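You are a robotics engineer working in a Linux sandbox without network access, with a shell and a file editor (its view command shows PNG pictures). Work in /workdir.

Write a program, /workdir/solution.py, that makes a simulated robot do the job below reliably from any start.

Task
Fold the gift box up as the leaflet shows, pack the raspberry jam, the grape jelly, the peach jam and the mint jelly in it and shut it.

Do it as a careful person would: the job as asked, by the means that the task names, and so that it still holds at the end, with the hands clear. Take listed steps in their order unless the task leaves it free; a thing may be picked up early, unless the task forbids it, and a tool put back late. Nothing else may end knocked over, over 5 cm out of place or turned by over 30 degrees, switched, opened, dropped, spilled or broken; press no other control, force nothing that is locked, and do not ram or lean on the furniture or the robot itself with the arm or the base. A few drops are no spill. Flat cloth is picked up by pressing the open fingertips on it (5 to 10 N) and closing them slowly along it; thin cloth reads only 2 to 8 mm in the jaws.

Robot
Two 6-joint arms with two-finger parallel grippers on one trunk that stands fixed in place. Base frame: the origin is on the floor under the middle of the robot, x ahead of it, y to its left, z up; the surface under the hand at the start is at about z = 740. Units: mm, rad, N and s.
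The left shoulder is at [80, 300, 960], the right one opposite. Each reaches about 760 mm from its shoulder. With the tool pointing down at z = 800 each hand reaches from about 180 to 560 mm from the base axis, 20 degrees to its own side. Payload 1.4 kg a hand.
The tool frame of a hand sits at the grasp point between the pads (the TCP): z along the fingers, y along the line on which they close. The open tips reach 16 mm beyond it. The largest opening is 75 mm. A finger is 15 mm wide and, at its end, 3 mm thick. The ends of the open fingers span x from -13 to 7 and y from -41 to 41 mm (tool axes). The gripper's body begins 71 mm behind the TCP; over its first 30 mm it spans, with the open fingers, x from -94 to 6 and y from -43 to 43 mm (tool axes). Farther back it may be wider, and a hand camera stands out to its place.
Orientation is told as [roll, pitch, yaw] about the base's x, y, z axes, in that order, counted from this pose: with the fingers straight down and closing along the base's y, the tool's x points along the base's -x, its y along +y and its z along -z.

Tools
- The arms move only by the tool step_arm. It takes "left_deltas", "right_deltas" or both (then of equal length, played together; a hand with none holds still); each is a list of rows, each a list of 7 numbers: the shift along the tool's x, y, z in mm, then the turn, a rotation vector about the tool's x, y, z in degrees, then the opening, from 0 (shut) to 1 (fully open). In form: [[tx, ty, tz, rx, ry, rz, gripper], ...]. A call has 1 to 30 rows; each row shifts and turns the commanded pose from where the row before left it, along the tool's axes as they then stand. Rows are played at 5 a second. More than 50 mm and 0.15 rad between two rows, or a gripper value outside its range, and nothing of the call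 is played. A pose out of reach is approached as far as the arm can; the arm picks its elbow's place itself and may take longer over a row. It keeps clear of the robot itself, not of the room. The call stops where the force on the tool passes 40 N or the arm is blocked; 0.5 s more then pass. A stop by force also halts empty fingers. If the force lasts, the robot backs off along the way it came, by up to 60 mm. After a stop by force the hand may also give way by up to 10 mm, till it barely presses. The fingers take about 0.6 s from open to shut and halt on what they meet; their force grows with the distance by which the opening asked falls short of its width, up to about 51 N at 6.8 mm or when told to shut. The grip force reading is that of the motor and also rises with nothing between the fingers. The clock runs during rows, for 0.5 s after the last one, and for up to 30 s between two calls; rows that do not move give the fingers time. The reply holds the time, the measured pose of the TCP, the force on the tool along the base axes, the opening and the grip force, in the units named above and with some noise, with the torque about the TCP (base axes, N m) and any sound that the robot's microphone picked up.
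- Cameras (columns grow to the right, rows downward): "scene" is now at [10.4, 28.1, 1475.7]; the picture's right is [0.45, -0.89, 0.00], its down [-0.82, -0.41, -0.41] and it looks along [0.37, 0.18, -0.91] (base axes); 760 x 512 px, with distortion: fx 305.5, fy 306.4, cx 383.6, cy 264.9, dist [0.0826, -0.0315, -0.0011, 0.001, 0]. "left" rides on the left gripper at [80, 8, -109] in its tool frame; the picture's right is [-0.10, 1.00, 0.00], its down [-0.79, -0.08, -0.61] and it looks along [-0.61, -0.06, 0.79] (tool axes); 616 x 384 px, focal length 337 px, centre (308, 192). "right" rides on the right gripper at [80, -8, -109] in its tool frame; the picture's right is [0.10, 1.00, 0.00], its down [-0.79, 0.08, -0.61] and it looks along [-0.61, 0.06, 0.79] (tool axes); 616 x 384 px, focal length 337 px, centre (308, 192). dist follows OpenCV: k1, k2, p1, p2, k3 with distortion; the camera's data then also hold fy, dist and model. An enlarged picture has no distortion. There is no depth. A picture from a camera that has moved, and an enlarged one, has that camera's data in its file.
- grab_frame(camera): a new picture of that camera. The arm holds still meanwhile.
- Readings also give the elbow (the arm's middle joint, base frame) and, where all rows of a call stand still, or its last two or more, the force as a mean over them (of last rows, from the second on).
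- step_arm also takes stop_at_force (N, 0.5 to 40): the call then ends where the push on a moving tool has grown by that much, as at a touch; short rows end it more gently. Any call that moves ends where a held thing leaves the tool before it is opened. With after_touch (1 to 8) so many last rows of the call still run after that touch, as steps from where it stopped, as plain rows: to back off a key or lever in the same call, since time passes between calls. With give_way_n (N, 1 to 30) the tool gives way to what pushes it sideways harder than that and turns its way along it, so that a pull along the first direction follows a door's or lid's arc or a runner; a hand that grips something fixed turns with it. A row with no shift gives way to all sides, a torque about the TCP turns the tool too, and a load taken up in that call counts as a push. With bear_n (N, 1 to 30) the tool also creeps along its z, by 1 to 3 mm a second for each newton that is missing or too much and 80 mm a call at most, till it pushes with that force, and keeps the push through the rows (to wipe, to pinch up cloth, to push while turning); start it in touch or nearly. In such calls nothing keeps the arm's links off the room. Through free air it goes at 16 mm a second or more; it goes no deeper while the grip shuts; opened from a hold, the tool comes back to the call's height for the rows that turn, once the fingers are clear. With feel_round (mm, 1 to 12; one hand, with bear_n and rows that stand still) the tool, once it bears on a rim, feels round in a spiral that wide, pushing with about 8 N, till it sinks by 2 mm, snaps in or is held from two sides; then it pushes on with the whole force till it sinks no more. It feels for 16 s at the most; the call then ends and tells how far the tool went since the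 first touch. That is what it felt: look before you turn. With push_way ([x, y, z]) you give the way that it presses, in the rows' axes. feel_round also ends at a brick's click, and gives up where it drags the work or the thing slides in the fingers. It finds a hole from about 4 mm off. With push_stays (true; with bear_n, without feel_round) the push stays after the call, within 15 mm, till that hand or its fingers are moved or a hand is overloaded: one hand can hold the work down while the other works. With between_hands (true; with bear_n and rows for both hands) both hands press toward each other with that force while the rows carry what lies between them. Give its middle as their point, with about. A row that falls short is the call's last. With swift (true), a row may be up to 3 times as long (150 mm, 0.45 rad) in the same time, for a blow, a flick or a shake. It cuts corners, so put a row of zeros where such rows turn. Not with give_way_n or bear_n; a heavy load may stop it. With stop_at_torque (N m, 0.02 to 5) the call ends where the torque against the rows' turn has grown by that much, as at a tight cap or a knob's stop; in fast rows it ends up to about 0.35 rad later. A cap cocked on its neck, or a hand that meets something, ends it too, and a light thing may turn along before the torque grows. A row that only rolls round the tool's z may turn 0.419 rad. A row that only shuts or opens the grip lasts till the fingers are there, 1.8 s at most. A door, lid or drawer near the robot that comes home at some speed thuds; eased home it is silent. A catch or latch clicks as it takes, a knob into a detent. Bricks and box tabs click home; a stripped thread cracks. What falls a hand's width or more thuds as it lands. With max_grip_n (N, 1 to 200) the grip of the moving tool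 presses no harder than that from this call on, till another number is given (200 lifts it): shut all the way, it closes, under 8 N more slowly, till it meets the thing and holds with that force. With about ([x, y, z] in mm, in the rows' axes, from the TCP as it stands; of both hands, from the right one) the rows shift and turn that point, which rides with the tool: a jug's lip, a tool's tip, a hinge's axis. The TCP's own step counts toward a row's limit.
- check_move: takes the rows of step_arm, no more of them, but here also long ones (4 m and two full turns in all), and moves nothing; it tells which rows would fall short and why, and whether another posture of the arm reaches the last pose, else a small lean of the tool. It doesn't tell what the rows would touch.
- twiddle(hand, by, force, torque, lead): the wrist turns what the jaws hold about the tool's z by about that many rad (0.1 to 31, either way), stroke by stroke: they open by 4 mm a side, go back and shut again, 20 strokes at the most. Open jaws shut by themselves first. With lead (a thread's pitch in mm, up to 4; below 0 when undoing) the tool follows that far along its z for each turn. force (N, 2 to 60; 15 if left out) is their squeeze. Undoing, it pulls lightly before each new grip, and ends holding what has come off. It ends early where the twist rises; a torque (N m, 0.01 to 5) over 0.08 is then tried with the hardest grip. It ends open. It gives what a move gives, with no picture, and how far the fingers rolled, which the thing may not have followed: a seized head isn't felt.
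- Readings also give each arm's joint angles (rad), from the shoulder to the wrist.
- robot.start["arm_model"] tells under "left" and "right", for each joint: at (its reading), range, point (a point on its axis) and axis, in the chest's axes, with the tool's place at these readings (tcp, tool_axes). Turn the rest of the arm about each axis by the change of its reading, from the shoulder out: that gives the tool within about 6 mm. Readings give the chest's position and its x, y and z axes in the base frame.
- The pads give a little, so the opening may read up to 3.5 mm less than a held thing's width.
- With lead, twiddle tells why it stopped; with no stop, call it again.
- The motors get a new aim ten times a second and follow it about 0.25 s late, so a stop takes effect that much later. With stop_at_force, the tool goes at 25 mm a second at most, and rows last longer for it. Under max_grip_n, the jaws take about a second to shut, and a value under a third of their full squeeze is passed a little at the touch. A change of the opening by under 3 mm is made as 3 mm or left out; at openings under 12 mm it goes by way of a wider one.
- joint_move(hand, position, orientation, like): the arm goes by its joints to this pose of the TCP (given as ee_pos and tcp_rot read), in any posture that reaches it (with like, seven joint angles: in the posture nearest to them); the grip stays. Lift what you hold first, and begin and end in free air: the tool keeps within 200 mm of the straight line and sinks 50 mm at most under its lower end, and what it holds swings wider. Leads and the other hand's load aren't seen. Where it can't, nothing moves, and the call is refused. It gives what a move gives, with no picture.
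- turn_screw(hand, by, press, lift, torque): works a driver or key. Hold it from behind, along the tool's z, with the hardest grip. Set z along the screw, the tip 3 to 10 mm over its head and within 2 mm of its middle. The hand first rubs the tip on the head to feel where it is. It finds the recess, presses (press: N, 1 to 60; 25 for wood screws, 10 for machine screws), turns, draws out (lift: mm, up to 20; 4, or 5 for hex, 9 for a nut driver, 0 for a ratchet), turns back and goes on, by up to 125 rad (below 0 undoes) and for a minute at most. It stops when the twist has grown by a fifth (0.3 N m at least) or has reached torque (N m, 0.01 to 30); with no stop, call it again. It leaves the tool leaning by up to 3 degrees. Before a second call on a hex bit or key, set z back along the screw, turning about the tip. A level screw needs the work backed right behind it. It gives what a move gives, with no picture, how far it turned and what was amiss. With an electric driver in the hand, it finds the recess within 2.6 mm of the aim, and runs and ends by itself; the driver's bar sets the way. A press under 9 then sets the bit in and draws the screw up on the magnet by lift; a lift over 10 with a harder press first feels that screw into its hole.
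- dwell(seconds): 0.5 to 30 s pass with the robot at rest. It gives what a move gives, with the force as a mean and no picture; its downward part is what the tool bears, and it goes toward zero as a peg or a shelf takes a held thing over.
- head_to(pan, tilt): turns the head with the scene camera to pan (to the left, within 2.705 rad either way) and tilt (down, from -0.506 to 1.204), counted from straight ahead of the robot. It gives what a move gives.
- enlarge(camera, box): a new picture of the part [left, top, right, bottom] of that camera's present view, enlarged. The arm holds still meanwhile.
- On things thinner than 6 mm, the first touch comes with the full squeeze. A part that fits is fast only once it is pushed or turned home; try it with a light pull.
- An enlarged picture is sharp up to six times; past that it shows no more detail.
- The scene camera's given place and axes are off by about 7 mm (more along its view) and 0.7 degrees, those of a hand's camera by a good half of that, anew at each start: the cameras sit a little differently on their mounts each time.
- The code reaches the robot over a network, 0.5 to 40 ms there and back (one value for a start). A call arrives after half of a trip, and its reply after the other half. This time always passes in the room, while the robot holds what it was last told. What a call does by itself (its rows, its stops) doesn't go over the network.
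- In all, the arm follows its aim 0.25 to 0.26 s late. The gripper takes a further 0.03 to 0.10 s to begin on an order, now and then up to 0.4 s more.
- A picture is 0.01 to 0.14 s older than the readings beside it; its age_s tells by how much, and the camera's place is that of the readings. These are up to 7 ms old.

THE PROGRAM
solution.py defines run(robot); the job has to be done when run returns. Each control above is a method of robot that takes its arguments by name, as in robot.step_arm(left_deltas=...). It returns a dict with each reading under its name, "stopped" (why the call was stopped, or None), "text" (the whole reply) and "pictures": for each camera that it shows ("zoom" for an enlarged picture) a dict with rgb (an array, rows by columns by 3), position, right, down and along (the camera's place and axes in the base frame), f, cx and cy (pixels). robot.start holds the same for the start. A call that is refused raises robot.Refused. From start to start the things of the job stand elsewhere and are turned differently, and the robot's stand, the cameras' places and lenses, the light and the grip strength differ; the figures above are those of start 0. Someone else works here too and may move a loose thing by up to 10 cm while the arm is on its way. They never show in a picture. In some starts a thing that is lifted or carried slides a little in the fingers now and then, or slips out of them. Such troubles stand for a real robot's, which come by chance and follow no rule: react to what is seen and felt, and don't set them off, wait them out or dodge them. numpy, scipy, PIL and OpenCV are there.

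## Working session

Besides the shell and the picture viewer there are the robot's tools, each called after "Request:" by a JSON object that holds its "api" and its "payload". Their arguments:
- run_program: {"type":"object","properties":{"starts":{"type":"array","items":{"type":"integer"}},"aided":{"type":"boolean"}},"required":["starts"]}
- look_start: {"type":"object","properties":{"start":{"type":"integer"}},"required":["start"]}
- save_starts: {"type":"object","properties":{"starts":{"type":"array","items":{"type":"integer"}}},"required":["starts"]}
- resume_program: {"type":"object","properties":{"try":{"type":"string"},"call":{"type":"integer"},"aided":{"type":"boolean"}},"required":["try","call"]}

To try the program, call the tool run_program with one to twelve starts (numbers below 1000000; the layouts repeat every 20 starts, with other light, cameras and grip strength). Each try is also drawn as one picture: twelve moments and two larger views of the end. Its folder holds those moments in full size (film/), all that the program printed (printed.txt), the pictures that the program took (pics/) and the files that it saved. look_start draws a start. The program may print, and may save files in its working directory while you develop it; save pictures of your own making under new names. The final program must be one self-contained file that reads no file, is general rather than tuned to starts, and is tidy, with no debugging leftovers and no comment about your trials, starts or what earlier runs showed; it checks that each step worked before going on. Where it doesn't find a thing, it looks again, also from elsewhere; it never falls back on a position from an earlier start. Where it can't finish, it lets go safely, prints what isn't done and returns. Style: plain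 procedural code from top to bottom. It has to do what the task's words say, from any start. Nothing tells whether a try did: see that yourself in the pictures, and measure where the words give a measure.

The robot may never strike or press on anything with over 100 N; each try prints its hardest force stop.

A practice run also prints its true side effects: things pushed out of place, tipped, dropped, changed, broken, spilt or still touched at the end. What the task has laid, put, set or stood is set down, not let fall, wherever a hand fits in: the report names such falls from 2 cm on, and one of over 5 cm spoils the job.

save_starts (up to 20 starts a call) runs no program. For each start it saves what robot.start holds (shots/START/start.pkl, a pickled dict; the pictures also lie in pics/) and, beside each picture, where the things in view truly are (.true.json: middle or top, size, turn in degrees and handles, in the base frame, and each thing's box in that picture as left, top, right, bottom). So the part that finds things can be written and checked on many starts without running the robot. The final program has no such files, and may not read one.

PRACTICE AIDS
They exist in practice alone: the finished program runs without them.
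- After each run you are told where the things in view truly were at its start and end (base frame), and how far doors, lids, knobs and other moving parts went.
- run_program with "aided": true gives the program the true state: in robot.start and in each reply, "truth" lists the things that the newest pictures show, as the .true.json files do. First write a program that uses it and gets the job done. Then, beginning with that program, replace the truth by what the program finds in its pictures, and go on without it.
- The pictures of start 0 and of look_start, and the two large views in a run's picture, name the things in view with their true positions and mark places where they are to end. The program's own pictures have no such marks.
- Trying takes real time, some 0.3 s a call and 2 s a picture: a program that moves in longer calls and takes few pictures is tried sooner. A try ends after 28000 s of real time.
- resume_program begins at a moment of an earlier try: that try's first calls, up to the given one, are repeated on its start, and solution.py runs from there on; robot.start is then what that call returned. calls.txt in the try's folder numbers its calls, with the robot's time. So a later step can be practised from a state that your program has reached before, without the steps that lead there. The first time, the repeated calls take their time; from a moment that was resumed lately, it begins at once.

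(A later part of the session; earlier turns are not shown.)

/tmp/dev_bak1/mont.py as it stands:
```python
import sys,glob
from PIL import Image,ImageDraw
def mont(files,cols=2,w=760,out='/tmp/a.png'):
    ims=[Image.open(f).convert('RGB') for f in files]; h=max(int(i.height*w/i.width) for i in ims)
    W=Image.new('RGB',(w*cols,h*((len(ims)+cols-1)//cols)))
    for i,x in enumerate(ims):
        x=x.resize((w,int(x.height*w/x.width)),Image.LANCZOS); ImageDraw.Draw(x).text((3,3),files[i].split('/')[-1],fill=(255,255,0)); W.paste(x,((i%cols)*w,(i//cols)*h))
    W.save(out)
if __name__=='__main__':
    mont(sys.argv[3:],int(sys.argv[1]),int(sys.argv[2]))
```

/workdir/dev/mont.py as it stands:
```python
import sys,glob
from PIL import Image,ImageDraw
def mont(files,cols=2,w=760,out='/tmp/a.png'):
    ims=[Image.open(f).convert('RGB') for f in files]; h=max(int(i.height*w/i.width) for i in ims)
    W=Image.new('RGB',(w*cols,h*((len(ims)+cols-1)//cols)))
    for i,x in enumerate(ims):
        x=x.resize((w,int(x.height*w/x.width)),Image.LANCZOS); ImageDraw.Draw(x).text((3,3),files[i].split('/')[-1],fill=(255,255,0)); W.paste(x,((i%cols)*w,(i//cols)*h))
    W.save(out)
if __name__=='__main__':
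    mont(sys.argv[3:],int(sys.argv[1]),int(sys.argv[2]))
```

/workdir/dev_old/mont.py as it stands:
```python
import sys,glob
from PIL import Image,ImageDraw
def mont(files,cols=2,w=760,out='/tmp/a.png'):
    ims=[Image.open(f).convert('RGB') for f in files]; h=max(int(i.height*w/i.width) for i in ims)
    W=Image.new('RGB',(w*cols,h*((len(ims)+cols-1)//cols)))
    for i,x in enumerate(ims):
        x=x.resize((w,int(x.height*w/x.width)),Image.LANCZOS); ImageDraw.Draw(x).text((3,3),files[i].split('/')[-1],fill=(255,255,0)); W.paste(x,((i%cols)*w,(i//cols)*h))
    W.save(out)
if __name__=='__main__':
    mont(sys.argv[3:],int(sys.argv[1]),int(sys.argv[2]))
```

Request:
{"api": "run_program", "payload": {"starts": [21,31,38,34,20,22,24,25,28,30], "aided": true}}

```text
start 21: the program ran to its end; ended at 454 s after 300 calls; force stops 0; side effects: none; picture: runs/057_start21/film.png
truly, at the start (base frame, mm): gift box middle [386.0, -7.0, 741.0], turned -81.0 degrees; raspberry jam middle [233.0, 171.0, 761.0], turned -6.0 degrees; gift box inside top [390.0, -6.0, 743.0], turned -81.0 degrees; grape jelly middle [494.0, 248.0, 761.0], turned -177.0 degrees; peach jam middle [329.0, -286.0, 761.0], turned -62.0 degrees; mint jelly middle [290.0, -199.0, 761.0], turned -125.0 degrees; gift box right front ear middle [335.0, -154.0, 741.0], turned to -0.0 degrees (shut 90.0, open 0.0); gift box right outer wall middle [409.0, -161.0, 741.0], turned to -0.0 degrees (shut 90.0, open 0.0); gift box right wall top middle [415.0, -197.0, 741.0], turned to -0.0 degrees (shut 90.0, open 0.0); gift box right inner wall middle [420.0, -231.0, 741.0], turned to -0.0 degrees (shut 90.0, open 0.0); gift box right back ear middle [478.0, -133.0, 741.0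], turned to 0.0 degrees (shut 90.0, open 0.0); gift box left front ear middle [294.0, 118.0, 741.0], turned to -0.0 degrees (shut 90.0, open 0.0); gift box left outer wall middle [363.0, 147.0, 741.0], turned to -0.0 degrees (shut 90.0, open 0.0); gift box left wall top middle [358.0, 183.0, 741.0], turned to -0.0 degrees (shut 90.0, open 0.0); gift box front wall middle [313.0, -18.0, 741.0], turned to -0.0 degrees (shut 90.0, open 0.0); gift box left inner wall middle [352.0, 217.0, 741.0], turned to -0.0 degrees (shut 90.0, open 0.0)
truly, at the end (base frame, mm): gift box middle [414.0, 26.0, 750.0], turned -86.0 degrees; raspberry jam middle [452.0, 456.0, 761.0], turned -4.0 degrees; gift box inside top [418.0, 26.0, 750.0], turned -86.0 degrees; grape jelly middle [528.0, 320.0, 761.0], turned -176.0 degrees; peach jam middle [533.0, -317.0, 761.0], turned -62.0 degrees; mint jelly middle [484.0, -446.0, 761.0], turned -126.0 degrees; gift box left inner wall middle [398.0, 252.0, 750.0], turned to 0.0 degrees (shut 90.0, open 0.0); gift box left wall top middle [400.0, 218.0, 750.0], turned to -0.3 degrees (shut 90.0, open 0.0); gift box left front ear middle [361.0, 160.0, 788.0], turned to 0.1 degrees (shut 90.0, open 0.0); gift box left outer wall middle [403.0, 182.0, 750.0], turned to -0.0 degrees (shut 90.0, open 0.0); gift box right inner wall middle [430.0, -200.0, 751.0], turned to 0.1 degrees (shut 90.0, open 0.0); gift box right wall top middle [428.0, -165.0, 750.0], turned to 0.1 degrees (shut 90.0, open 0.0); gift box right front ear middle [380.0, -114.0, 788.0], turned to 0.2 degrees (shut 90.0, open 0.0); gift box left back ear middle [475.0, 169.0, 743.0], turned to 1.3 degrees (shut 90.0, open 0.0); gift box right outer wall middle [425.0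, -129.0, 750.0], turned to 0.6 degrees (shut 90.0, open 0.0)
truly, parts that move: gift box right front ear turns from 90 (shut) to 0 (open) degrees: -0 at the start, -0 to 0.2 on the way, 0.2 at the end; gift box right outer wall turns from 90 (shut) to 0 (open) degrees: -0 at the start, -0 to 1.4 on the way, 0.6 at the end; gift box right wall top turns from 90 (shut) to 0 (open) degrees: -0 at the start, -0 to 0.1 on the way, 0.1 at the end; gift box right inner wall turns from 90 (shut) to 0 (open) degrees: -0 at the start, -0 to 0.1 on the way, 0.1 at the end; gift box right back ear turns from 90 (shut) to 0 (open) degrees: 0 at the start, -0.7 to 0.1 on the way, -0.1 at the end; gift box left front ear turns from 90 (shut) to 0 (open) degrees: -0 at the start, -0 to 0.1 on the way, 0.1 at the end; gift box left outer wall turns from 90 (shut) to 0 (open) degrees: -0 at the start, -0 to 3.6 on the way, -0 at the end; gift box left wall top turns from 90 (shut) to 0 (open) degrees: -0 at the start, -1.2 to 2.8 on the way, -0.3 at the end
Stopped: couldn't raise the back wall
Not done: raise the front and back walls; turn the ears in; roll the side walls over; pack the jars; bend the lid's flaps; shut the lid

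start 31: the program ran to its end; ended at 463 s after 307 calls; force stops 0; side effects: none; picture: runs/057_start31/film.png
truly, at the start (base frame, mm): gift box middle [297.0, -20.0, 741.0], turned -98.0 degrees; raspberry jam middle [389.0, 228.0, 761.0], turned 102.0 degrees; gift box inside top [301.0, -20.0, 743.0], turned -98.0 degrees; peach jam middle [276.0, -370.0, 761.0], turned -20.0 degrees; mint jelly middle [447.0, -240.0, 761.0], turned -94.0 degrees; gift box right back ear middle [350.0, -166.0, 741.0], turned to 0.0 degrees (shut 90.0, open 0.0); gift box left outer wall middle [318.0, 135.0, 741.0], turned to -0.0 degrees (shut 90.0, open 0.0); gift box left wall top middle [323.0, 170.0, 741.0], turned to -0.0 degrees (shut 90.0, open 0.0); gift box right lid wing middle [423.0, -173.0, 741.0], turned to 0.0 degrees (shut 90.0, open 0.0); gift box left front ear middle [244.0, 127.0, 741.0], turned to -0.0 degrees (shut 90.0, open 0.0); gift box left back ear middle [387.0, 107.0, 741.0], turned to 0.0 degrees (shut 90.0, open 0.0); gift box right outer wall middle [277.0, -174.0, 741.0], turned to -0.0 degrees (shut 90.0, open 0.0); gift box right wall top middle [272.0, -210.0, 741.0], turned to -0.0 degrees (shut 90.0, open 0.0); gift box left inner wall middle [328.0, 205.0, 741.0], turned to -0.0 degrees (shut 90.0, open 0.0); gift box right inner wall middle [267.0, -244.0, 741.0], turned to -0.0 degrees (shut 90.0, open 0.0); gift box front wall middle [224.0, -10.0, 741.0], turned to -0.0 degrees (shut 90.0, open 0.0)
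truly, at the end (base frame, mm): gift box middle [334.0, 14.0, 750.0], turned -86.0 degrees; raspberry jam middle [495.0, 446.0, 761.0], turned 102.0 degrees; gift box inside top [338.0, 14.0, 750.0], turned -86.0 degrees; grape jelly middle [534.0, 309.0, 761.0], turned 38.0 degrees; peach jam middle [349.0, -455.0, 761.0], turned -20.0 degrees; mint jelly middle [550.0, -269.0, 761.0], turned -93.0 degrees; gift box left inner wall middle [318.0, 240.0, 749.0], turned to -0.2 degrees (shut 90.0, open 0.0); gift box left wall top middle [320.0, 205.0, 750.0], turned to -0.5 degrees (shut 90.0, open 0.0); gift box right inner wall middle [350.0, -213.0, 751.0], turned to 0.0 degrees (shut 90.0, open 0.0); gift box left front ear middle [277.0, 148.0, 788.0], turned to 0.1 degrees (shut 90.0, open 0.0); gift box left outer wall middle [323.0, 169.0, 750.0], turned to -0.0 degrees (shut 90.0, open 0.0); gift box right wall top middle [347.0, -178.0, 750.0], turned to 0.1 degrees (shut 90.0, open 0.0); gift box right front ear middle [297.0, -127.0, 787.0], turned to 0.0 degrees (shut 90.0, open 0.0); gift box right outer wall middle [345.0, -142.0, 750.0], turned to 0.6 degrees (shut 90.0, open 0.0); gift box left back ear middle [395.0, 156.0, 743.0], turned to 1.2 degrees (shut 90.0, open 0.0); gift box left lid wing middle [468.0, 158.0, 743.0], turned to 1.1 degrees (shut 90.0, open 0.0)
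truly, parts that move: gift box right back ear turns from 90 (shut) to 0 (open) degrees: 0 at the start, -0.9 to 0.1 on the way, -0.1 at the end; gift box left outer wall turns from 90 (shut) to 0 (open) degrees: -0 at the start, -0 to 3.4 on the way, -0 at the end; gift box left wall top turns from 90 (shut) to 0 (open) degrees: -0 at the start, -1.3 to 2.4 on the way, -0.5 at the end; gift box right lid wing turns from 90 (shut) to 0 (open) degrees: 0 at the start, 0 to 0.1 on the way, 0 at the end; gift box left front ear turns from 90 (shut) to 0 (open) degrees: -0 at the start, -0 to 0.1 on the way, 0.1 at the end; gift box left back ear turns from 90 (shut) to 0 (open) degrees: 0 at the start, 0 to 1.3 on the way, 1.2 at the end; gift box right outer wall turns from 90 (shut) to 0 (open) degrees: -0 at the start, -0 to 0.8 on the way, 0.6 at the end; gift box right wall top turns from 90 (shut) to 0 (open) degrees: -0 at the start, -0 to 0.2 on the way, 0.1 at the end
Stopped: couldn't raise the back wall
Not done: raise the front and back walls; turn the ears in; roll the side walls over; pack the jars; bend the lid's flaps; shut the lid

start 38: the program ran to its end; ended at 390 s after 245 calls; force stops 1, the hardest at 48 N; side effects: none; picture: runs/057_start38/film.png
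truly, at the start (base frame, mm): gift box middle [300.0, 162.0, 741.0], turned -91.0 degrees; raspberry jam middle [387.0, 352.0, 761.0], turned -160.0 degrees; gift box inside top [304.0, 162.0, 743.0], turned -91.0 degrees; grape jelly middle [511.0, 353.0, 761.0], turned 175.0 degrees; peach jam middle [490.0, -99.0, 761.0], turned 167.0 degrees; mint jelly middle [365.0, -235.0, 761.0], turned -36.0 degrees; gift box right wall top middle [299.0, -30.0, 741.0], turned to -0.0 degrees (shut 90.0, open 0.0); gift box right outer wall middle [299.0, 6.0, 741.0], turned to -0.0 degrees (shut 90.0, open 0.0); gift box right inner wall middle [298.0, -65.0, 741.0], turned to -0.0 degrees (shut 90.0, open 0.0); gift box right front ear middle [227.0, 25.0, 741.0], turned to -0.0 degrees (shut 90.0, open 0.0); gift box right back ear middle [371.0, 23.0, 741.0], turned to 0.0 degrees (shut 90.0, open 0.0); gift box left outer wall middle [302.0, 318.0, 741.0], turned to -0.0 degrees (shut 90.0, open 0.0); gift box left back ear middle [374.0, 299.0, 741.0], turned to 0.0 degrees (shut 90.0, open 0.0); gift box left front ear middle [230.0, 300.0, 741.0], turned to -0.0 degrees (shut 90.0, open 0.0); gift box left wall top middle [302.0, 354.0, 741.0], turned to -0.0 degrees (shut 90.0, open 0.0); gift box back wall middle [375.0, 161.0, 741.0], turned to -0.0 degrees (shut 90.0, open 0.0)
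truly, at the end (base frame, mm): gift box middle [363.0, 29.0, 751.0], turned -83.0 degrees; raspberry jam middle [464.0, 446.0, 761.0], turned -160.0 degrees; gift box inside top [367.0, 30.0, 751.0], turned -83.0 degrees; grape jelly middle [537.0, 355.0, 761.0], turned 175.0 degrees; peach jam middle [620.0, -329.0, 761.0], turned 167.0 degrees; mint jelly middle [530.0, -315.0, 761.0], turned -36.0 degrees; gift box left inner wall middle [337.0, 255.0, 751.0], turned to -0.0 degrees (shut 90.0, open 0.0); gift box left wall top middle [341.0, 220.0, 751.0], turned to 0.1 degrees (shut 90.0, open 0.0); gift box left front ear middle [308.0, 162.0, 791.0], turned to -1.0 degrees (shut 90.0, open 0.0); gift box left outer wall middle [345.0, 184.0, 751.0], turned to 0.0 degrees (shut 90.0, open 0.0); gift box right inner wall middle [389.0, -196.0, 751.0], turned to -0.0 degrees (shut 90.0, open 0.0); gift box right wall top middle [385.0, -161.0, 751.0], turned to 0.0 degrees (shut 90.0, open 0.0); gift box right front ear middle [340.0, -112.0, 791.0], turned to -1.0 degrees (shut 90.0, open 0.0); gift box left back ear middle [418.0, 174.0, 742.0], turned to 1.3 degrees (shut 90.0, open 0.0); gift box right outer wall middle [381.0, -126.0, 751.0], turned to 0.0 degrees (shut 90.0, open 0.0); gift box left lid wing middle [491.0, 180.0, 742.0], turned to 1.1 degrees (shut 90.0, open 0.0)
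truly, parts that move: gift box right wall top turns from 90 (shut) to 0 (open) degrees: -0 at the start, -0.1 to 0.2 on the way, 0 at the end; gift box right outer wall turns from 90 (shut) to 0 (open) degrees: -0 at the start, -0 to 0.2 on the way, 0 at the end; gift box right inner wall turns from 90 (shut) to 0 (open) degrees: -0 at the start, -0.1 to -0 on the way, -0 at the end; gift box right front ear turns from 90 (shut) to 0 (open) degrees: -0 at the start, -6.7 to -0 on the way, -1 at the end; gift box right back ear turns from 90 (shut) to 0 (open) degrees: 0 at the start, -1.4 to 0 on the way, -0.1 at the end; gift box left outer wall turns from 90 (shut) to 0 (open) degrees: -0 at the start, -0 to 3.5 on the way, 0 at the end; gift box left back ear turns from 90 (shut) to 0 (open) degrees: 0 at the start, 0 to 1.4 on the way, 1.3 at the end; gift box left front ear turns from 90 (shut) to 0 (open) degrees: -0 at the start, -6.7 to 0.2 on the way, -1 at the end
Stopped: couldn't raise the back wall
Not done: raise the front and back walls; turn the ears in; roll the side walls over; pack the jars; bend the lid's flaps; shut the lid

start 34: the program ran to its end; ended at 401 s after 261 calls; force stops 2, the hardest at 56 N; side effects: none; picture: runs/057_start34/film.png
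truly, at the start (base frame, mm): gift box middle [249.0, 4.0, 741.0], turned -90.0 degrees; raspberry jam middle [377.0, 286.0, 761.0], turned -110.0 degrees; gift box inside top [253.0, 4.0, 743.0], turned -90.0 degrees; grape jelly middle [468.0, 369.0, 761.0], turned -137.0 degrees; peach jam middle [262.0, -307.0, 761.0], turned 82.0 degrees; mint jelly middle [375.0, -251.0, 761.0], turned 91.0 degrees; gift box left back ear middle [321.0, 141.0, 741.0], turned to 0.0 degrees (shut 90.0, open 0.0); gift box left wall top middle [250.0, 196.0, 741.0], turned to -0.0 degrees (shut 90.0, open 0.0); gift box left lid wing middle [394.0, 138.0, 741.0], turned to 0.0 degrees (shut 90.0, open 0.0); gift box left inner wall middle [250.0, 231.0, 741.0], turned to -0.0 degrees (shut 90.0, open 0.0); gift box left outer wall middle [249.0, 160.0, 741.0], turned to -0.0 degrees (shut 90.0, open 0.0); gift box left front ear middle [177.0, 142.0, 741.0], turned to -0.0 degrees (shut 90.0, open 0.0); gift box right outer wall middle [248.0, -152.0, 741.0], turned to -0.0 degrees (shut 90.0, open 0.0); gift box right back ear middle [320.0, -134.0, 741.0], turned to 0.0 degrees (shut 90.0, open 0.0); gift box right front ear middle [176.0, -133.0, 741.0], turned to -0.0 degrees (shut 90.0, open 0.0); gift box back wall middle [323.0, 4.0, 741.0], turned to -0.0 degrees (shut 90.0, open 0.0)
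truly, at the end (base frame, mm): gift box middle [336.0, 22.0, 751.0], turned -84.0 degrees; raspberry jam middle [377.0, 446.0, 761.0], turned -109.0 degrees; gift box inside top [340.0, 23.0, 751.0], turned -84.0 degrees; grape jelly middle [475.0, 448.0, 761.0], turned -137.0 degrees; peach jam middle [373.0, -446.0, 761.0], turned 81.0 degrees; mint jelly middle [528.0, -314.0, 761.0], turned 92.0 degrees; gift box left inner wall middle [311.0, 248.0, 751.0], turned to -0.0 degrees (shut 90.0, open 0.0); gift box left wall top middle [315.0, 213.0, 751.0], turned to 0.1 degrees (shut 90.0, open 0.0); gift box right inner wall middle [361.0, -203.0, 751.0], turned to 0.0 degrees (shut 90.0, open 0.0); gift box left front ear middle [282.0, 155.0, 790.0], turned to -0.9 degrees (shut 90.0, open 0.0); gift box left outer wall middle [319.0, 178.0, 751.0], turned to 0.1 degrees (shut 90.0, open 0.0); gift box right wall top middle [357.0, -168.0, 751.0], turned to 0.1 degrees (shut 90.0, open 0.0); gift box right front ear middle [312.0, -119.0, 790.0], turned to -0.9 degrees (shut 90.0, open 0.0); gift box right outer wall middle [353.0, -133.0, 751.0], turned to 0.1 degrees (shut 90.0, open 0.0); gift box left back ear middle [392.0, 167.0, 742.0], turned to 1.3 degrees (shut 90.0, open 0.0); gift box left lid wing middle [464.0, 172.0, 742.0], turned to 1.1 degrees (shut 90.0, open 0.0)
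truly, parts that move: gift box left back ear turns from 90 (shut) to 0 (open) degrees: 0 at the start, 0 to 1.4 on the way, 1.3 at the end; gift box left wall top turns from 90 (shut) to 0 (open) degrees: -0 at the start, -1.5 to 2.3 on the way, 0.1 at the end; gift box left lid wing turns from 90 (shut) to 0 (open) degrees: 0 at the start, 0 to 1.2 on the way, 1.1 at the end; gift box left inner wall turns from 90 (shut) to 0 (open) degrees: -0 at the start, -1 to 1.1 on the way, -0 at the end; gift box left outer wall turns from 90 (shut) to 0 (open) degrees: -0 at the start, -0 to 3.5 on the way, 0.1 at the end; gift box left front ear turns from 90 (shut) to 0 (open) degrees: -0 at the start, -6.9 to -0 on the way, -0.9 at the end; gift box right outer wall turns from 90 (shut) to 0 (open) degrees: -0 at the start, -0 to 0.3 on the way, 0.1 at the end; gift box right back ear turns from 90 (shut) to 0 (open) degrees: 0 at the start, -0.4 to 0.1 on the way, -0 at the end
Stopped: couldn't raise the back wall
Not done: raise the front and back walls; turn the ears in; roll the side walls over; pack the jars; bend the lid's flaps; shut the lid

start 20: the program ran to its end; ended at 417 s after 284 calls; force stops 0; side effects: none; picture: runs/057_start20/film.png
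truly, at the start (base frame, mm): gift box middle [417.0, 128.0, 741.0], turned -103.0 degrees; raspberry jam middle [622.0, 278.0, 761.0], turned -13.0 degrees; gift box inside top [421.0, 127.0, 743.0], turned -103.0 degrees; grape jelly middle [541.0, 326.0, 761.0], turned 118.0 degrees; peach jam middle [578.0, -81.0, 761.0], turned 57.0 degrees; mint jelly middle [484.0, -122.0, 761.0], turned 97.0 degrees; gift box left front ear middle [377.0, 279.0, 741.0], turned to -0.0 degrees (shut 90.0, open 0.0); gift box front wall middle [345.0, 144.0, 741.0], turned to -0.0 degrees (shut 90.0, open 0.0); gift box left outer wall middle [451.0, 281.0, 741.0], turned to -0.0 degrees (shut 90.0, open 0.0); gift box left wall top middle [459.0, 316.0, 741.0], turned to -0.0 degrees (shut 90.0, open 0.0); gift box left inner wall middle [466.0, 350.0, 741.0], turned to -0.0 degrees (shut 90.0, open 0.0); gift box left back ear middle [517.0, 247.0, 741.0], turned to 0.0 degrees (shut 90.0, open 0.0); gift box back wall middle [489.0, 112.0, 741.0], turned to -0.0 degrees (shut 90.0, open 0.0); gift box right front ear middle [316.0, 10.0, 741.0], turned to -0.0 degrees (shut 90.0, open 0.0); gift box left lid wing middle [588.0, 228.0, 741.0], turned to 0.0 degrees (shut 90.0, open 0.0); gift box right outer wall middle [383.0, -24.0, 741.0], turned to -0.0 degrees (shut 90.0, open 0.0)
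truly, at the end (base frame, mm): gift box middle [349.0, 19.0, 750.0], turned -84.0 degrees; raspberry jam middle [612.0, 396.0, 761.0], turned -13.0 degrees; gift box inside top [354.0, 20.0, 751.0], turned -84.0 degrees; grape jelly middle [541.0, 326.0, 761.0], turned 118.0 degrees; peach jam middle [535.0, -322.0, 761.0], turned 56.0 degrees; mint jelly middle [469.0, -451.0, 761.0], turned 97.0 degrees; gift box left inner wall middle [325.0, 245.0, 750.0], turned to -0.1 degrees (shut 90.0, open 0.0); gift box left wall top middle [329.0, 210.0, 750.0], turned to -0.4 degrees (shut 90.0, open 0.0); gift box right inner wall middle [374.0, -206.0, 751.0], turned to -0.0 degrees (shut 90.0, open 0.0); gift box left front ear middle [288.0, 151.0, 788.0], turned to 0.0 degrees (shut 90.0, open 0.0); gift box left outer wall middle [333.0, 174.0, 750.0], turned to -0.0 degrees (shut 90.0, open 0.0); gift box right wall top middle [370.0, -172.0, 750.0], turned to -0.1 degrees (shut 90.0, open 0.0); gift box right front ear middle [318.0, -123.0, 788.0], turned to 0.2 degrees (shut 90.0, open 0.0); gift box right outer wall middle [366.0, -136.0, 750.0], turned to 0.5 degrees (shut 90.0, open 0.0); gift box left back ear middle [406.0, 164.0, 743.0], turned to 1.3 degrees (shut 90.0, open 0.0); gift box left lid wing middle [478.0, 169.0, 743.0], turned to 1.2 degrees (shut 90.0, open 0.0)
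truly, parts that move: gift box left front ear turns from 90 (shut) to 0 (open) degrees: -0 at the start, -0 to 0.1 on the way, 0 at the end; gift box front wall turns from 90 (shut) to 0 (open) degrees: -0 at the start, -0 to 131.5 on the way, 66.8 at the end; gift box left outer wall turns from 90 (shut) to 0 (open) degrees: -0 at the start, -0 to 3.7 on the way, -0 at the end; gift box left wall top turns from 90 (shut) to 0 (open) degrees: -0 at the start, -1.5 to 3.3 on the way, -0.4 at the end; gift box left inner wall turns from 90 (shut) to 0 (open) degrees: -0 at the start, -0.9 to 0.6 on the way, -0.1 at the end; gift box left back ear turns from 90 (shut) to 0 (open) degrees: 0 at the start, 0 to 1.4 on the way, 1.3 at the end; gift box back wall turns from 90 (shut) to 0 (open) degrees: -0 at the start, -0 to 70.5 on the way, 11.9 at the end; gift box right front ear turns from 90 (shut) to 0 (open) degrees: -0 at the start, -0 to 0.2 on the way, 0.2 at the end
Stopped: couldn't raise the back wall
Not done: raise the front and back walls; turn the ears in; roll the side walls over; pack the jars; bend the lid's flaps; shut the lid

start 22: the program ran to its end; ended at 766 s after 539 calls; force stops 0; side effects: none; picture: runs/057_start22/film.png
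truly, at the start (base frame, mm): gift box middle [384.0, -2.0, 741.0], turned -88.0 degrees; raspberry jam middle [479.0, 220.0, 761.0], turned -178.0 degrees; gift box inside top [388.0, -2.0, 743.0], turned -88.0 degrees; grape jelly middle [597.0, 288.0, 761.0], turned 22.0 degrees; peach jam middle [460.0, -335.0, 761.0], turned -1.0 degrees; mint jelly middle [593.0, -352.0, 761.0], turned -43.0 degrees; gift box right front ear middle [316.0, -142.0, 741.0], turned to -0.0 degrees (shut 90.0, open 0.0); gift box right outer wall middle [388.0, -158.0, 741.0], turned to -0.0 degrees (shut 90.0, open 0.0); gift box right wall top middle [389.0, -194.0, 741.0], turned to -0.0 degrees (shut 90.0, open 0.0); gift box right inner wall middle [390.0, -229.0, 741.0], turned to -0.0 degrees (shut 90.0, open 0.0); gift box front wall middle [310.0, -4.0, 741.0], turned to -0.0 degrees (shut 90.0, open 0.0); gift box right back ear middle [460.0, -138.0, 741.0], turned to 0.0 degrees (shut 90.0, open 0.0); gift box back wall middle [458.0, 0.0, 741.0], turned to -0.0 degrees (shut 90.0, open 0.0); gift box right lid wing middle [532.0, -133.0, 741.0], turned to 0.0 degrees (shut 90.0, open 0.0); gift box lid middle [530.0, 2.0, 741.0], turned to -0.0 degrees (shut 90.0, open 0.0); gift box left front ear middle [308.0, 133.0, 741.0], turned to -0.0 degrees (shut 90.0, open 0.0)
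truly, at the end (base frame, mm): gift box middle [398.0, -3.0, 741.0], turned -90.0 degrees; gift box left wall top middle [397.0, 117.0, 806.0], turned to 93.2 degrees (shut 90.0, open 0.0); gift box left front ear middle [373.0, 116.0, 772.0], turned to 89.3 degrees (shut 90.0, open 0.0); gift box right wall top middle [399.0, -124.0, 806.0], turned to 94.0 degrees (shut 90.0, open 0.0); gift box left outer wall middle [397.0, 120.0, 774.0], turned to 89.6 degrees (shut 90.0, open 0.0); gift box right front ear middle [375.0, -124.0, 772.0], turned to 89.3 degrees (shut 90.0, open 0.0); gift box left inner wall middle [397.0, 113.0, 774.0], turned to 86.1 degrees (shut 90.0, open 0.0); gift box left lid wing middle [400.0, 107.0, 782.0], turned to 93.4 degrees (shut 90.0, open 0.0); gift box right outer wall middle [399.0, -127.0, 774.0], turned to 89.6 degrees (shut 90.0, open 0.0); gift box right inner wall middle [399.0, -120.0, 774.0], turned to 85.3 degrees (shut 90.0, open 0.0); gift box right lid wing middle [401.0, -114.0, 782.0], turned to 92.5 degrees (shut 90.0, open 0.0)
truly, parts that move: gift box right front ear turns from 90 (shut) to 0 (open) degrees: -0 at the start, -0 to 145.6 on the way, 89.3 at the end; gift box right outer wall turns from 90 (shut) to 0 (open) degrees: -0 at the start, -0.2 to 90.4 on the way, 89.6 at the end; gift box right wall top turns from 90 (shut) to 0 (open) degrees: -0 at the start, -0 to 99.7 on the way, 94 at the end; gift box right inner wall turns from 90 (shut) to 0 (open) degrees: -0 at the start, -0 to 110.3 on the way, 85.3 at the end; gift box front wall turns from 90 (shut) to 0 (open) degrees: -0 at the start, -0 to 130.7 on the way, 89.2 at the end; gift box right back ear turns from 90 (shut) to 0 (open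) degrees: 0 at the start, -1.1 to 144 on the way, 89.3 at the end; gift box back wall turns from 90 (shut) to 0 (open) degrees: -0 at the start, -0 to 138 on the way, 91.2 at the end; gift box right lid wing turns from 90 (shut) to 0 (open) degrees: 0 at the start, 0 to 160.1 on the way, 92.5 at the end
The box is folded, packed and shut.

start 24: the program ran to its end; ended at 450 s after 303 calls; force stops 0; side effects: none; picture: runs/057_start24/film.png
truly, at the start (base frame, mm): gift box middle [347.0, -50.0, 741.0], turned -102.0 degrees; raspberry jam middle [652.0, 272.0, 761.0], turned 135.0 degrees; gift box inside top [351.0, -51.0, 743.0], turned -102.0 degrees; grape jelly middle [526.0, 228.0, 761.0], turned 71.0 degrees; peach jam middle [519.0, -267.0, 761.0], turned 33.0 degrees; mint jelly middle [439.0, -284.0, 761.0], turned 109.0 degrees; gift box right back ear middle [388.0, -200.0, 741.0], turned to 0.0 degrees (shut 90.0, open 0.0); gift box right outer wall middle [314.0, -202.0, 741.0], turned to -0.0 degrees (shut 90.0, open 0.0); gift box right wall top middle [306.0, -237.0, 741.0], turned to -0.0 degrees (shut 90.0, open 0.0); gift box right front ear middle [247.0, -169.0, 741.0], turned to -0.0 degrees (shut 90.0, open 0.0); gift box back wall middle [420.0, -66.0, 741.0], turned to -0.0 degrees (shut 90.0, open 0.0); gift box right lid wing middle [460.0, -213.0, 741.0], turned to 0.0 degrees (shut 90.0, open 0.0); gift box right inner wall middle [299.0, -272.0, 741.0], turned to -0.0 degrees (shut 90.0, open 0.0); gift box front wall middle [275.0, -34.0, 741.0], turned to -0.0 degrees (shut 90.0, open 0.0); gift box lid middle [490.0, -81.0, 741.0], turned to -0.0 degrees (shut 90.0, open 0.0); gift box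 tuck flap middle [557.0, -96.0, 741.0], turned to -0.0 degrees (shut 90.0, open 0.0)
truly, at the end (base frame, mm): gift box middle [372.0, 22.0, 750.0], turned -88.0 degrees; raspberry jam middle [652.0, 272.0, 761.0], turned 135.0 degrees; gift box inside top [376.0, 22.0, 750.0], turned -88.0 degrees; grape jelly middle [525.0, 321.0, 761.0], turned 70.0 degrees; peach jam middle [527.0, -306.0, 761.0], turned 33.0 degrees; mint jelly middle [509.0, -437.0, 761.0], turned 109.0 degrees; gift box left inner wall middle [364.0, 248.0, 749.0], turned to -0.1 degrees (shut 90.0, open 0.0); gift box left wall top middle [365.0, 213.0, 750.0], turned to -0.3 degrees (shut 90.0, open 0.0); gift box left front ear middle [320.0, 158.0, 788.0], turned to -1.2 degrees (shut 90.0, open 0.0); gift box right inner wall middle [380.0, -205.0, 751.0], turned to 0.1 degrees (shut 90.0, open 0.0); gift box left outer wall middle [366.0, 178.0, 750.0], turned to -0.0 degrees (shut 90.0, open 0.0); gift box right wall top middle [379.0, -170.0, 750.0], turned to 0.0 degrees (shut 90.0, open 0.0); gift box right front ear middle [330.0, -118.0, 788.0], turned to -0.0 degrees (shut 90.0, open 0.0); gift box right outer wall middle [378.0, -134.0, 750.0], turned to 0.6 degrees (shut 90.0, open 0.0); gift box left back ear middle [438.0, 162.0, 743.0], turned to 1.1 degrees (shut 90.0, open 0.0); gift box right back ear middle [448.0, -113.0, 742.0], turned to 0.0 degrees (shut 90.0, open 0.0)
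truly, parts that move: gift box right back ear turns from 90 (shut) to 0 (open) degrees: 0 at the start, -0.5 to 0 on the way, 0 at the end; gift box right outer wall turns from 90 (shut) to 0 (open) degrees: -0 at the start, -0.1 to 0.7 on the way, 0.6 at the end; gift box right wall top turns from 90 (shut) to 0 (open) degrees: -0 at the start, -0.1 to 0.1 on the way, 0 at the end; gift box right front ear turns from 90 (shut) to 0 (open) degrees: -0 at the start, -0 to -0 on the way, -0 at the end; gift box back wall turns from 90 (shut) to 0 (open) degrees: -0 at the start, -0 to 70.5 on the way, 11.6 at the end; gift box right lid wing turns from 90 (shut) to 0 (open) degrees: 0 at the start, 0 to 1.3 on the way, 1 at the end; gift box right inner wall turns from 90 (shut) to 0 (open) degrees: -0 at the start, -0.1 to 0.1 on the way, 0.1 at the end; gift box front wall turns from 90 (shut) to 0 (open) degrees: -0 at the start, -0 to 131.5 on the way, 67.7 at the end
Stopped: couldn't raise the back wall
Not done: raise the front and back walls; turn the ears in; roll the side walls over; pack the jars; bend the lid's flaps; shut the lid

start 25: the program ran to its end; ended at 472 s after 314 calls; force stops 2, the hardest at 52 N; side effects: none; picture: runs/057_start25/film.png
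truly, at the start (base frame, mm): gift box middle [297.0, -25.0, 741.0], turned -98.0 degrees; raspberry jam middle [268.0, 458.0, 761.0], turned 55.0 degrees; gift box inside top [301.0, -25.0, 743.0], turned -98.0 degrees; grape jelly middle [505.0, 234.0, 761.0], turned -112.0 degrees; peach jam middle [289.0, -346.0, 761.0], turned -87.0 degrees; mint jelly middle [463.0, -201.0, 761.0], turned -110.0 degrees; gift box left inner wall middle [328.0, 200.0, 741.0], turned to -0.0 degrees (shut 90.0, open 0.0); gift box left wall top middle [323.0, 166.0, 741.0], turned to -0.0 degrees (shut 90.0, open 0.0); gift box right back ear middle [350.0, -171.0, 741.0], turned to 0.0 degrees (shut 90.0, open 0.0); gift box right outer wall middle [276.0, -179.0, 741.0], turned to -0.0 degrees (shut 90.0, open 0.0); gift box left outer wall middle [319.0, 130.0, 741.0], turned to -0.0 degrees (shut 90.0, open 0.0); gift box back wall middle [371.0, -35.0, 741.0], turned to -0.0 degrees (shut 90.0, open 0.0); gift box right wall top middle [271.0, -215.0, 741.0], turned to -0.0 degrees (shut 90.0, open 0.0); gift box left back ear middle [388.0, 102.0, 741.0], turned to 0.0 degrees (shut 90.0, open 0.0); gift box right front ear middle [207.0, -151.0, 741.0], turned to -0.0 degrees (shut 90.0, open 0.0); gift box left front ear middle [245.0, 122.0, 741.0], turned to -0.0 degrees (shut 90.0, open 0.0)
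truly, at the end (base frame, mm): gift box middle [357.0, 59.0, 761.0], turned -78.0 degrees; raspberry jam middle [268.0, 458.0, 761.0], turned 55.0 degrees; gift box inside top [361.0, 60.0, 760.0], turned -78.0 degrees; grape jelly middle [493.0, 452.0, 761.0], turned -112.0 degrees; peach jam middle [368.0, -440.0, 761.0], turned -87.0 degrees; mint jelly middle [533.0, -312.0, 761.0], turned -111.0 degrees; gift box left inner wall middle [311.0, 281.0, 760.0], turned to 0.0 degrees (shut 90.0, open 0.0); gift box left wall top middle [318.0, 247.0, 761.0], turned to -0.5 degrees (shut 90.0, open 0.0); gift box left front ear middle [297.0, 187.0, 809.0], turned to -1.0 degrees (shut 90.0, open 0.0); gift box left outer wall middle [325.0, 212.0, 761.0], turned to 0.0 degrees (shut 90.0, open 0.0); gift box left back ear middle [395.0, 207.0, 742.0], turned to 0.5 degrees (shut 90.0, open 0.0); gift box right inner wall middle [403.0, -163.0, 761.0], turned to 0.2 degrees (shut 90.0, open 0.0); gift box left lid wing middle [467.0, 219.0, 742.0], turned to 1.1 degrees (shut 90.0, open 0.0); gift box right wall top middle [396.0, -129.0, 761.0], turned to 0.2 degrees (shut 90.0, open 0.0); gift box right front ear middle [353.0, -83.0, 809.0], turned to -1.0 degrees (shut 90.0, open 0.0); gift box front wall middle [326.0, 52.0, 811.0], turned to 73.4 degrees (shut 90.0, open 0.0)
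truly, parts that move: gift box left inner wall turns from 90 (shut) to 0 (open) degrees: -0 at the start, -0.9 to 1.1 on the way, 0 at the end; gift box left wall top turns from 90 (shut) to 0 (open) degrees: -0 at the start, -1.4 to 2.1 on the way, -0.5 at the end; gift box right back ear turns from 90 (shut) to 0 (open) degrees: 0 at the start, -0.9 to 0.1 on the way, -0.3 at the end; gift box right outer wall turns from 90 (shut) to 0 (open) degrees: -0 at the start, -0.1 to 0.6 on the way, 0.2 at the end; gift box left outer wall turns from 90 (shut) to 0 (open) degrees: -0 at the start, -0.1 to 3.5 on the way, 0 at the end; gift box back wall turns from 90 (shut) to 0 (open) degrees: -0 at the start, -0 to 71.4 on the way, 26.2 at the end; gift box right wall top turns from 90 (shut) to 0 (open) degrees: -0 at the start, -0 to 0.2 on the way, 0.2 at the end; gift box left back ear turns from 90 (shut) to 0 (open) degrees: 0 at the start, 0 to 0.6 on the way, 0.5 at the end
Stopped: couldn't raise the back wall
Not done: raise the front and back walls; turn the ears in; roll the side walls over; pack the jars; bend the lid's flaps; shut the lid

start 28: the program ran to its end; ended at 100 s after 91 calls; force stops 0; side effects: none; picture: runs/057_start28/film.png
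truly, at the start (base frame, mm): gift box middle [343.0, -62.0, 741.0], turned -76.0 degrees; raspberry jam middle [305.0, 279.0, 761.0], turned 8.0 degrees; gift box inside top [347.0, -61.0, 743.0], turned -76.0 degrees; grape jelly middle [441.0, 187.0, 761.0], turned -73.0 degrees; peach jam middle [539.0, -402.0, 761.0], turned -155.0 degrees; mint jelly middle [440.0, -463.0, 761.0], turned -84.0 degrees; gift box right front ear middle [306.0, -213.0, 741.0], turned to -0.0 degrees (shut 90.0, open 0.0); gift box right outer wall middle [380.0, -214.0, 741.0], turned to -0.0 degrees (shut 90.0, open 0.0); gift box right wall top middle [389.0, -248.0, 741.0], turned to -0.0 degrees (shut 90.0, open 0.0); gift box left front ear middle [240.0, 54.0, 741.0], turned to -0.0 degrees (shut 90.0, open 0.0); gift box left outer wall middle [306.0, 89.0, 741.0], turned to -0.0 degrees (shut 90.0, open 0.0); gift box right inner wall middle [397.0, -282.0, 741.0], turned to -0.0 degrees (shut 90.0, open 0.0); gift box left wall top middle [297.0, 124.0, 741.0], turned to -0.0 degrees (shut 90.0, open 0.0); gift box left inner wall middle [289.0, 158.0, 741.0], turned to -0.0 degrees (shut 90.0, open 0.0); gift box right back ear middle [446.0, -179.0, 741.0], turned to 0.0 degrees (shut 90.0, open 0.0); gift box left back ear middle [380.0, 89.0, 741.0], turned to 0.0 degrees (shut 90.0, open 0.0)
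truly, at the end (base frame, mm): gift box middle [343.0, -62.0, 741.0], turned -76.0 degrees; raspberry jam middle [305.0, 279.0, 761.0], turned 8.0 degrees; gift box inside top [347.0, -61.0, 743.0], turned -76.0 degrees; grape jelly middle [441.0, 187.0, 761.0], turned -73.0 degrees; peach jam middle [539.0, -402.0, 761.0], turned -155.0 degrees; mint jelly middle [440.0, -463.0, 761.0], turned -84.0 degrees; gift box right inner wall middle [397.0, -282.0, 741.0], turned to -0.0 degrees (shut 90.0, open 0.0); gift box right front ear middle [306.0, -213.0, 741.0], turned to -0.0 degrees (shut 90.0, open 0.0); gift box right wall top middle [389.0, -248.0, 741.0], turned to -0.0 degrees (shut 90.0, open 0.0); gift box right outer wall middle [380.0, -214.0, 741.0], turned to -0.0 degrees (shut 90.0, open 0.0); gift box left inner wall middle [289.0, 158.0, 741.0], turned to -0.0 degrees (shut 90.0, open 0.0); gift box left wall top middle [297.0, 124.0, 741.0], turned to -0.0 degrees (shut 90.0, open 0.0); gift box right back ear middle [446.0, -179.0, 741.0], turned to 0.0 degrees (shut 90.0, open 0.0); gift box left outer wall middle [306.0, 89.0, 741.0], turned to -0.0 degrees (shut 90.0, open 0.0); gift box front wall middle [271.0, -80.0, 741.0], turned to -0.0 degrees (shut 90.0, open 0.0); gift box left back ear middle [380.0, 89.0, 741.0], turned to 0.0 degrees (shut 90.0, open 0.0)
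truly, parts that move: gift box right front ear turns from 90 (shut) to 0 (open) degrees: -0 at the start, -0 to -0 on the way, -0 at the end; gift box right outer wall turns from 90 (shut) to 0 (open) degrees: -0 at the start, -0 to -0 on the way, -0 at the end; gift box right wall top turns from 90 (shut) to 0 (open) degrees: -0 at the start, -0 to -0 on the way, -0 at the end; gift box left front ear turns from 90 (shut) to 0 (open) degrees: -0 at the start, -0 to -0 on the way, -0 at the end; gift box left outer wall turns from 90 (shut) to 0 (open) degrees: -0 at the start, -0 to -0 on the way, -0 at the end; gift box right inner wall turns from 90 (shut) to 0 (open) degrees: -0 at the start, -0 to -0 on the way, -0 at the end; gift box left wall top turns from 90 (shut) to 0 (open) degrees: -0 at the start, -0 to -0 on the way, -0 at the end; gift box left inner wall turns from 90 (shut) to 0 (open) degrees: -0 at the start, -0 to -0 on the way, -0 at the end
Stopped: the hands' cameras didn't get a steady view of the flat box
Not done: make room to work; raise the front and back walls; turn the ears in; roll the side walls over; pack the jars; bend the lid's flaps; shut the lid

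start 30: the program ran to its end; ended at 461 s after 318 calls; force stops 1, the hardest at 40 N; side effects: none; picture: runs/057_start30/film.png
truly, at the start (base frame, mm): gift box middle [286.0, 0.0, 741.0], turned -86.0 degrees; raspberry jam middle [462.0, 243.0, 761.0], turned -42.0 degrees; gift box inside top [290.0, 0.0, 743.0], turned -86.0 degrees; grape jelly middle [546.0, 226.0, 761.0], turned 122.0 degrees; peach jam middle [538.0, -306.0, 761.0], turned -60.0 degrees; mint jelly middle [379.0, -373.0, 761.0], turned -130.0 degrees; gift box right front ear middle [223.0, -143.0, 741.0], turned to -0.0 degrees (shut 90.0, open 0.0); gift box right outer wall middle [297.0, -156.0, 741.0], turned to -0.0 degrees (shut 90.0, open 0.0); gift box right wall top middle [299.0, -192.0, 741.0], turned to -0.0 degrees (shut 90.0, open 0.0); gift box right back ear middle [367.0, -133.0, 741.0], turned to 0.0 degrees (shut 90.0, open 0.0); gift box front wall middle [212.0, -5.0, 741.0], turned to -0.0 degrees (shut 90.0, open 0.0); gift box right inner wall middle [301.0, -226.0, 741.0], turned to -0.0 degrees (shut 90.0, open 0.0); gift box back wall middle [360.0, 5.0, 741.0], turned to -0.0 degrees (shut 90.0, open 0.0); gift box right lid wing middle [440.0, -125.0, 741.0], turned to 0.0 degrees (shut 90.0, open 0.0); gift box lid middle [432.0, 10.0, 741.0], turned to -0.0 degrees (shut 90.0, open 0.0); gift box left inner wall middle [270.0, 226.0, 741.0], turned to -0.0 degrees (shut 90.0, open 0.0)
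truly, at the end (base frame, mm): gift box middle [387.0, 27.0, 748.0], turned -84.0 degrees; raspberry jam middle [481.0, 447.0, 761.0], turned -42.0 degrees; gift box inside top [391.0, 27.0, 749.0], turned -84.0 degrees; grape jelly middle [530.0, 308.0, 761.0], turned 123.0 degrees; peach jam middle [530.0, -315.0, 761.0], turned -60.0 degrees; mint jelly middle [433.0, -445.0, 761.0], turned -130.0 degrees; gift box left inner wall middle [365.0, 253.0, 748.0], turned to -0.0 degrees (shut 90.0, open 0.0); gift box left wall top middle [368.0, 218.0, 748.0], turned to -0.4 degrees (shut 90.0, open 0.0); gift box left front ear middle [331.0, 158.0, 786.0], turned to -23.0 degrees (shut 90.0, open 0.0); gift box left outer wall middle [372.0, 182.0, 748.0], turned to -0.0 degrees (shut 90.0, open 0.0); gift box right inner wall middle [409.0, -199.0, 748.0], turned to -0.3 degrees (shut 90.0, open 0.0); gift box right wall top middle [405.0, -164.0, 748.0], turned to 0.2 degrees (shut 90.0, open 0.0); gift box right front ear middle [358.0, -113.0, 786.0], turned to -23.0 degrees (shut 90.0, open 0.0); gift box left back ear middle [445.0, 171.0, 742.0], turned to 0.5 degrees (shut 90.0, open 0.0); gift box right outer wall middle [402.0, -128.0, 748.0], turned to 0.0 degrees (shut 90.0, open 0.0)
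truly, parts that move: gift box right front ear turns from 90 (shut) to 0 (open) degrees: -0 at the start, -50.3 to -0 on the way, -23 at the end; gift box right outer wall turns from 90 (shut) to 0 (open) degrees: -0 at the start, -0.7 to 4.1 on the way, 0 at the end; gift box right wall top turns from 90 (shut) to 0 (open) degrees: -0 at the start, -0 to 3.5 on the way, 0.2 at the end; gift box right back ear turns from 90 (shut) to 0 (open) degrees: 0 at the start, 0 to 1.4 on the way, -0 at the end; gift box front wall turns from 90 (shut) to 0 (open) degrees: -0 at the start, -0 to 154.8 on the way, 91 at the end; gift box right inner wall turns from 90 (shut) to 0 (open) degrees: -0 at the start, -0.3 to 0.1 on the way, -0.3 at the end; gift box back wall turns from 90 (shut) to 0 (open) degrees: -0 at the start, -0 to 69.5 on the way, 1.8 at the end; gift box right lid wing turns from 90 (shut) to 0 (open) degrees: 0 at the start, 0 to 1.3 on the way, 0.9 at the end
Stopped: couldn't raise the back wall
Not done: raise the front and back walls; turn the ears in; roll the side walls over; pack the jars; bend the lid's flaps; shut the lid
```

```bash
cd /workdir; awk '/===== raise the back wall 0/{p=1} /===== raise the back wall 2/{p=0} p' runs/057_start20/log.txt | grep -v SAVED | cut -c1-110 | sed 's/  */ /g' | head -50; ls runs/057_start20/pics | grep zoom.png | tail -12 | tr '\n' ' '; grep -v SAVED runs/057_start28/log.txt | cut -c1-100 | sed 's/  */ /g' | head -50
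```

```text
 259.2 ===== raise the back wall 0
 269.3 grip l -40,50,15 e -5,0,1 F 0,-2,0 g2 front=76 
 272.6 under r 208,-84,5 e -1,2,-1 F -1,-2,0 g0 LO=3 LT=3 
 280.2 touch l 15,-11,4 e -5,1,-1 F -2,3,20 g75 back=3 lid=2 
 281.0 press l 15,-11,4 e -5,1,-1 F -2,2,20 g75 
 282.1 f r 203,-83,27 e 0,1,6 F -1,-1,-1 g0 back=9 lid=5 
 283.0 f r 195,-82,58 e 1,2,2 F 2,-3,-3 g0 back=18 lid=9 
 284.1 f r 182,-75,92 e -3,1,1 F 4,-4,-2 g0 back=33 
 285.3 f r 154,-72,129 e -1,0,1 F 3,-4,-3 g0 back=50 
 286.4 f r 130,-72,159 e -2,0,-1 F 3,-3,-5 g0 back=62 
 287.3 f r 108,-73,167 e -4,1,-3 F 3,-4,-2 g0 back=70 
 287.3 up TRUTH ([341.0, 17.0, 741.0], -84.0, 0) 
 295.8 touch l 7,239,3 e 3,-1,0 F -1,0,21 g0 LO=-0 LT=-0 lid=2 
 296.5 press l 7,238,2 e 3,0,1 F 0,0,27 g0 
 297.6 f r 162,-72,114 e -2,0,1 F 2,1,-1 g0 LO=2 
 298.9 f r 133,-70,157 e 1,0,-1 F 1,1,-1 g0 LO=0 lid=0 
 300.1 f r 92,-66,167 e 0,0,-1 F 1,0,0 g0 
 301.4 f r 46,-55,161 e -1,1,2 F -1,-1,-1 g0 back=26 
 302.5 f r 5,-40,152 e 1,0,-1 F 0,0,-2 g0 
 303.6 f r -26,-24,128 e -2,-1,0 F 0,0,0 g0 
 304.8 f r -50,-16,106 e 2,1,0 F -1,0,1 g0 
 305.7 f r -64,-16,88 e 1,1,0 F 0,-1,1 g0 
 306.4 f r -63,-14,88 e 1,-1,-1 F -2,0,1 g0 
 306.4 over TRUTH ([340.0, 18.0, 742.0], -84.0, 0) 
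 320.4 LOOK 345,12,6 true 344,18,6 front=76 back=26 floor=26
 320.4 ===== raise the back wall 1
 331.8 touch l 5,238,3 e 5,0,0 F 0,1,21 g0 back=14 lid=-2 
 332.5 press l 5,239,3 e 5,-1,0 F -1,-1,26 g0 
 334.2 f r 163,-71,114 e -2,-1,2 F 2,0,-1 g0 back=21 
 335.5 f r 135,-72,156 e 0,2,-1 F 2,1,-1 g0 
 336.6 f r 92,-66,165 e 0,0,0 F 2,0,-2 g0 
 338.0 f r 46,-53,162 e -1,-1,2 F 0,0,0 g0 
 339.1 f r 5,-42,150 e 1,2,0 F 0,0,0 g0 
 340.2 f r -26,-24,129 e -2,-1,-1 F 1,0,0 g0 
 341.4 f r -49,-16,106 e 1,1,0 F 0,-1,0 g0 
 342.3 f r -63,-15,87 e 0,0,0 F 2,-1,0 g0 
 343.0 f r -62,-14,88 e -1,-1,0 F 0,0,0 g0 
 343.0 over TRUTH ([340.0, 17.0, 742.0], -83.0, 0) 
 357.0 LOOK 345,11,7 true 343,17,7 front=77 back=20 floor=20
178_zoom.png 191_zoom.png 194_zoom.png 219_zoom.png 238_zoom.png 255_zoom.png 261_zoom.png 277_zoom.png 283_zoom.png 300_zoom.png 316_zoom.png 322_zoom.png  3.5 blank [335.3 -52.2] 14.1 0.9 834
 4.6 leaflet [[630.9674417832157, -261.23], [598.6499420818379, 173.76999999999998]]
 4.6 jars {'m': '434,-453', 'p': '533,-391', 'r': '295,289', 'g': '432,197'}
 7.4 left view 558 misses 0.2 0.2 True
 9.7 left view 508 misses 0.9 0.9 True
 11.6 left view 478 misses 0.8 1.1 True
 14.1 left view 471 misses 0.3 1.1 True
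 17.3 left view 683 misses 1.2 1.2 True
 34.5 blank [335.3 -52.1] 14.1 0.9 834
 37.9 left view 555 misses 1.5 1.5 True
 40.2 left view 516 misses 0.9 0.9 True
 42.1 left view 481 misses 1.1 1.4 True
 44.6 left view 479 misses 0.3 1.3 True
 47.8 left view 684 misses 1.2 1.6 True
 66.4 blank [335.3 -52.1] 14.1 0.9 832
 70.0 left view 547 misses 0.7 0.7 True
 72.2 left view 508 misses 0.9 0.9 True
 74.2 left view 511 misses 0.6 0.9 True
 77.4 left view 469 misses 0.6 1.0 True
 80.6 left view 685 misses 1.4 1.4 True
 99.7 blank [335.3 -52.1] 14.1 0.9 833
```

```bash
cd /workdir; ls runs/057_start28/pics | tr '\n' ' ' | sed 's/[0-9a-z_]*.json //g' | cut -c1-600; python3 dev/mont.py 3 520 runs/057_start20/pics/{255,277,283}_zoom.png $(ls runs/057_start28/pics/*right.png | sed -n 2,4p)
```

```text
000_left.png 000_right.png 000_scene.png 003_scene.png 004_zoom.png 006_scene.png 007_zoom.png 008_zoom.png 010_left.png 013_left.png 015_left.png 017_left.png 020_left.png 023_right.png 026_right.png 028_right.png 030_right.png 033_right.png 036_scene.png 037_zoom.png 040_left.png 043_left.png 045_left.png 047_left.png 050_left.png 055_right.png 058_right.png 061_right.png 063_right.png 066_right.png 069_scene.png 070_zoom.png 073_left.png 076_left.png 078_left.png 082_left.png 084_left.png 090_right.png 093_right.png 095_right.png 097_right.png 101_right.png 104_scene.png 105_zoom.png 
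```

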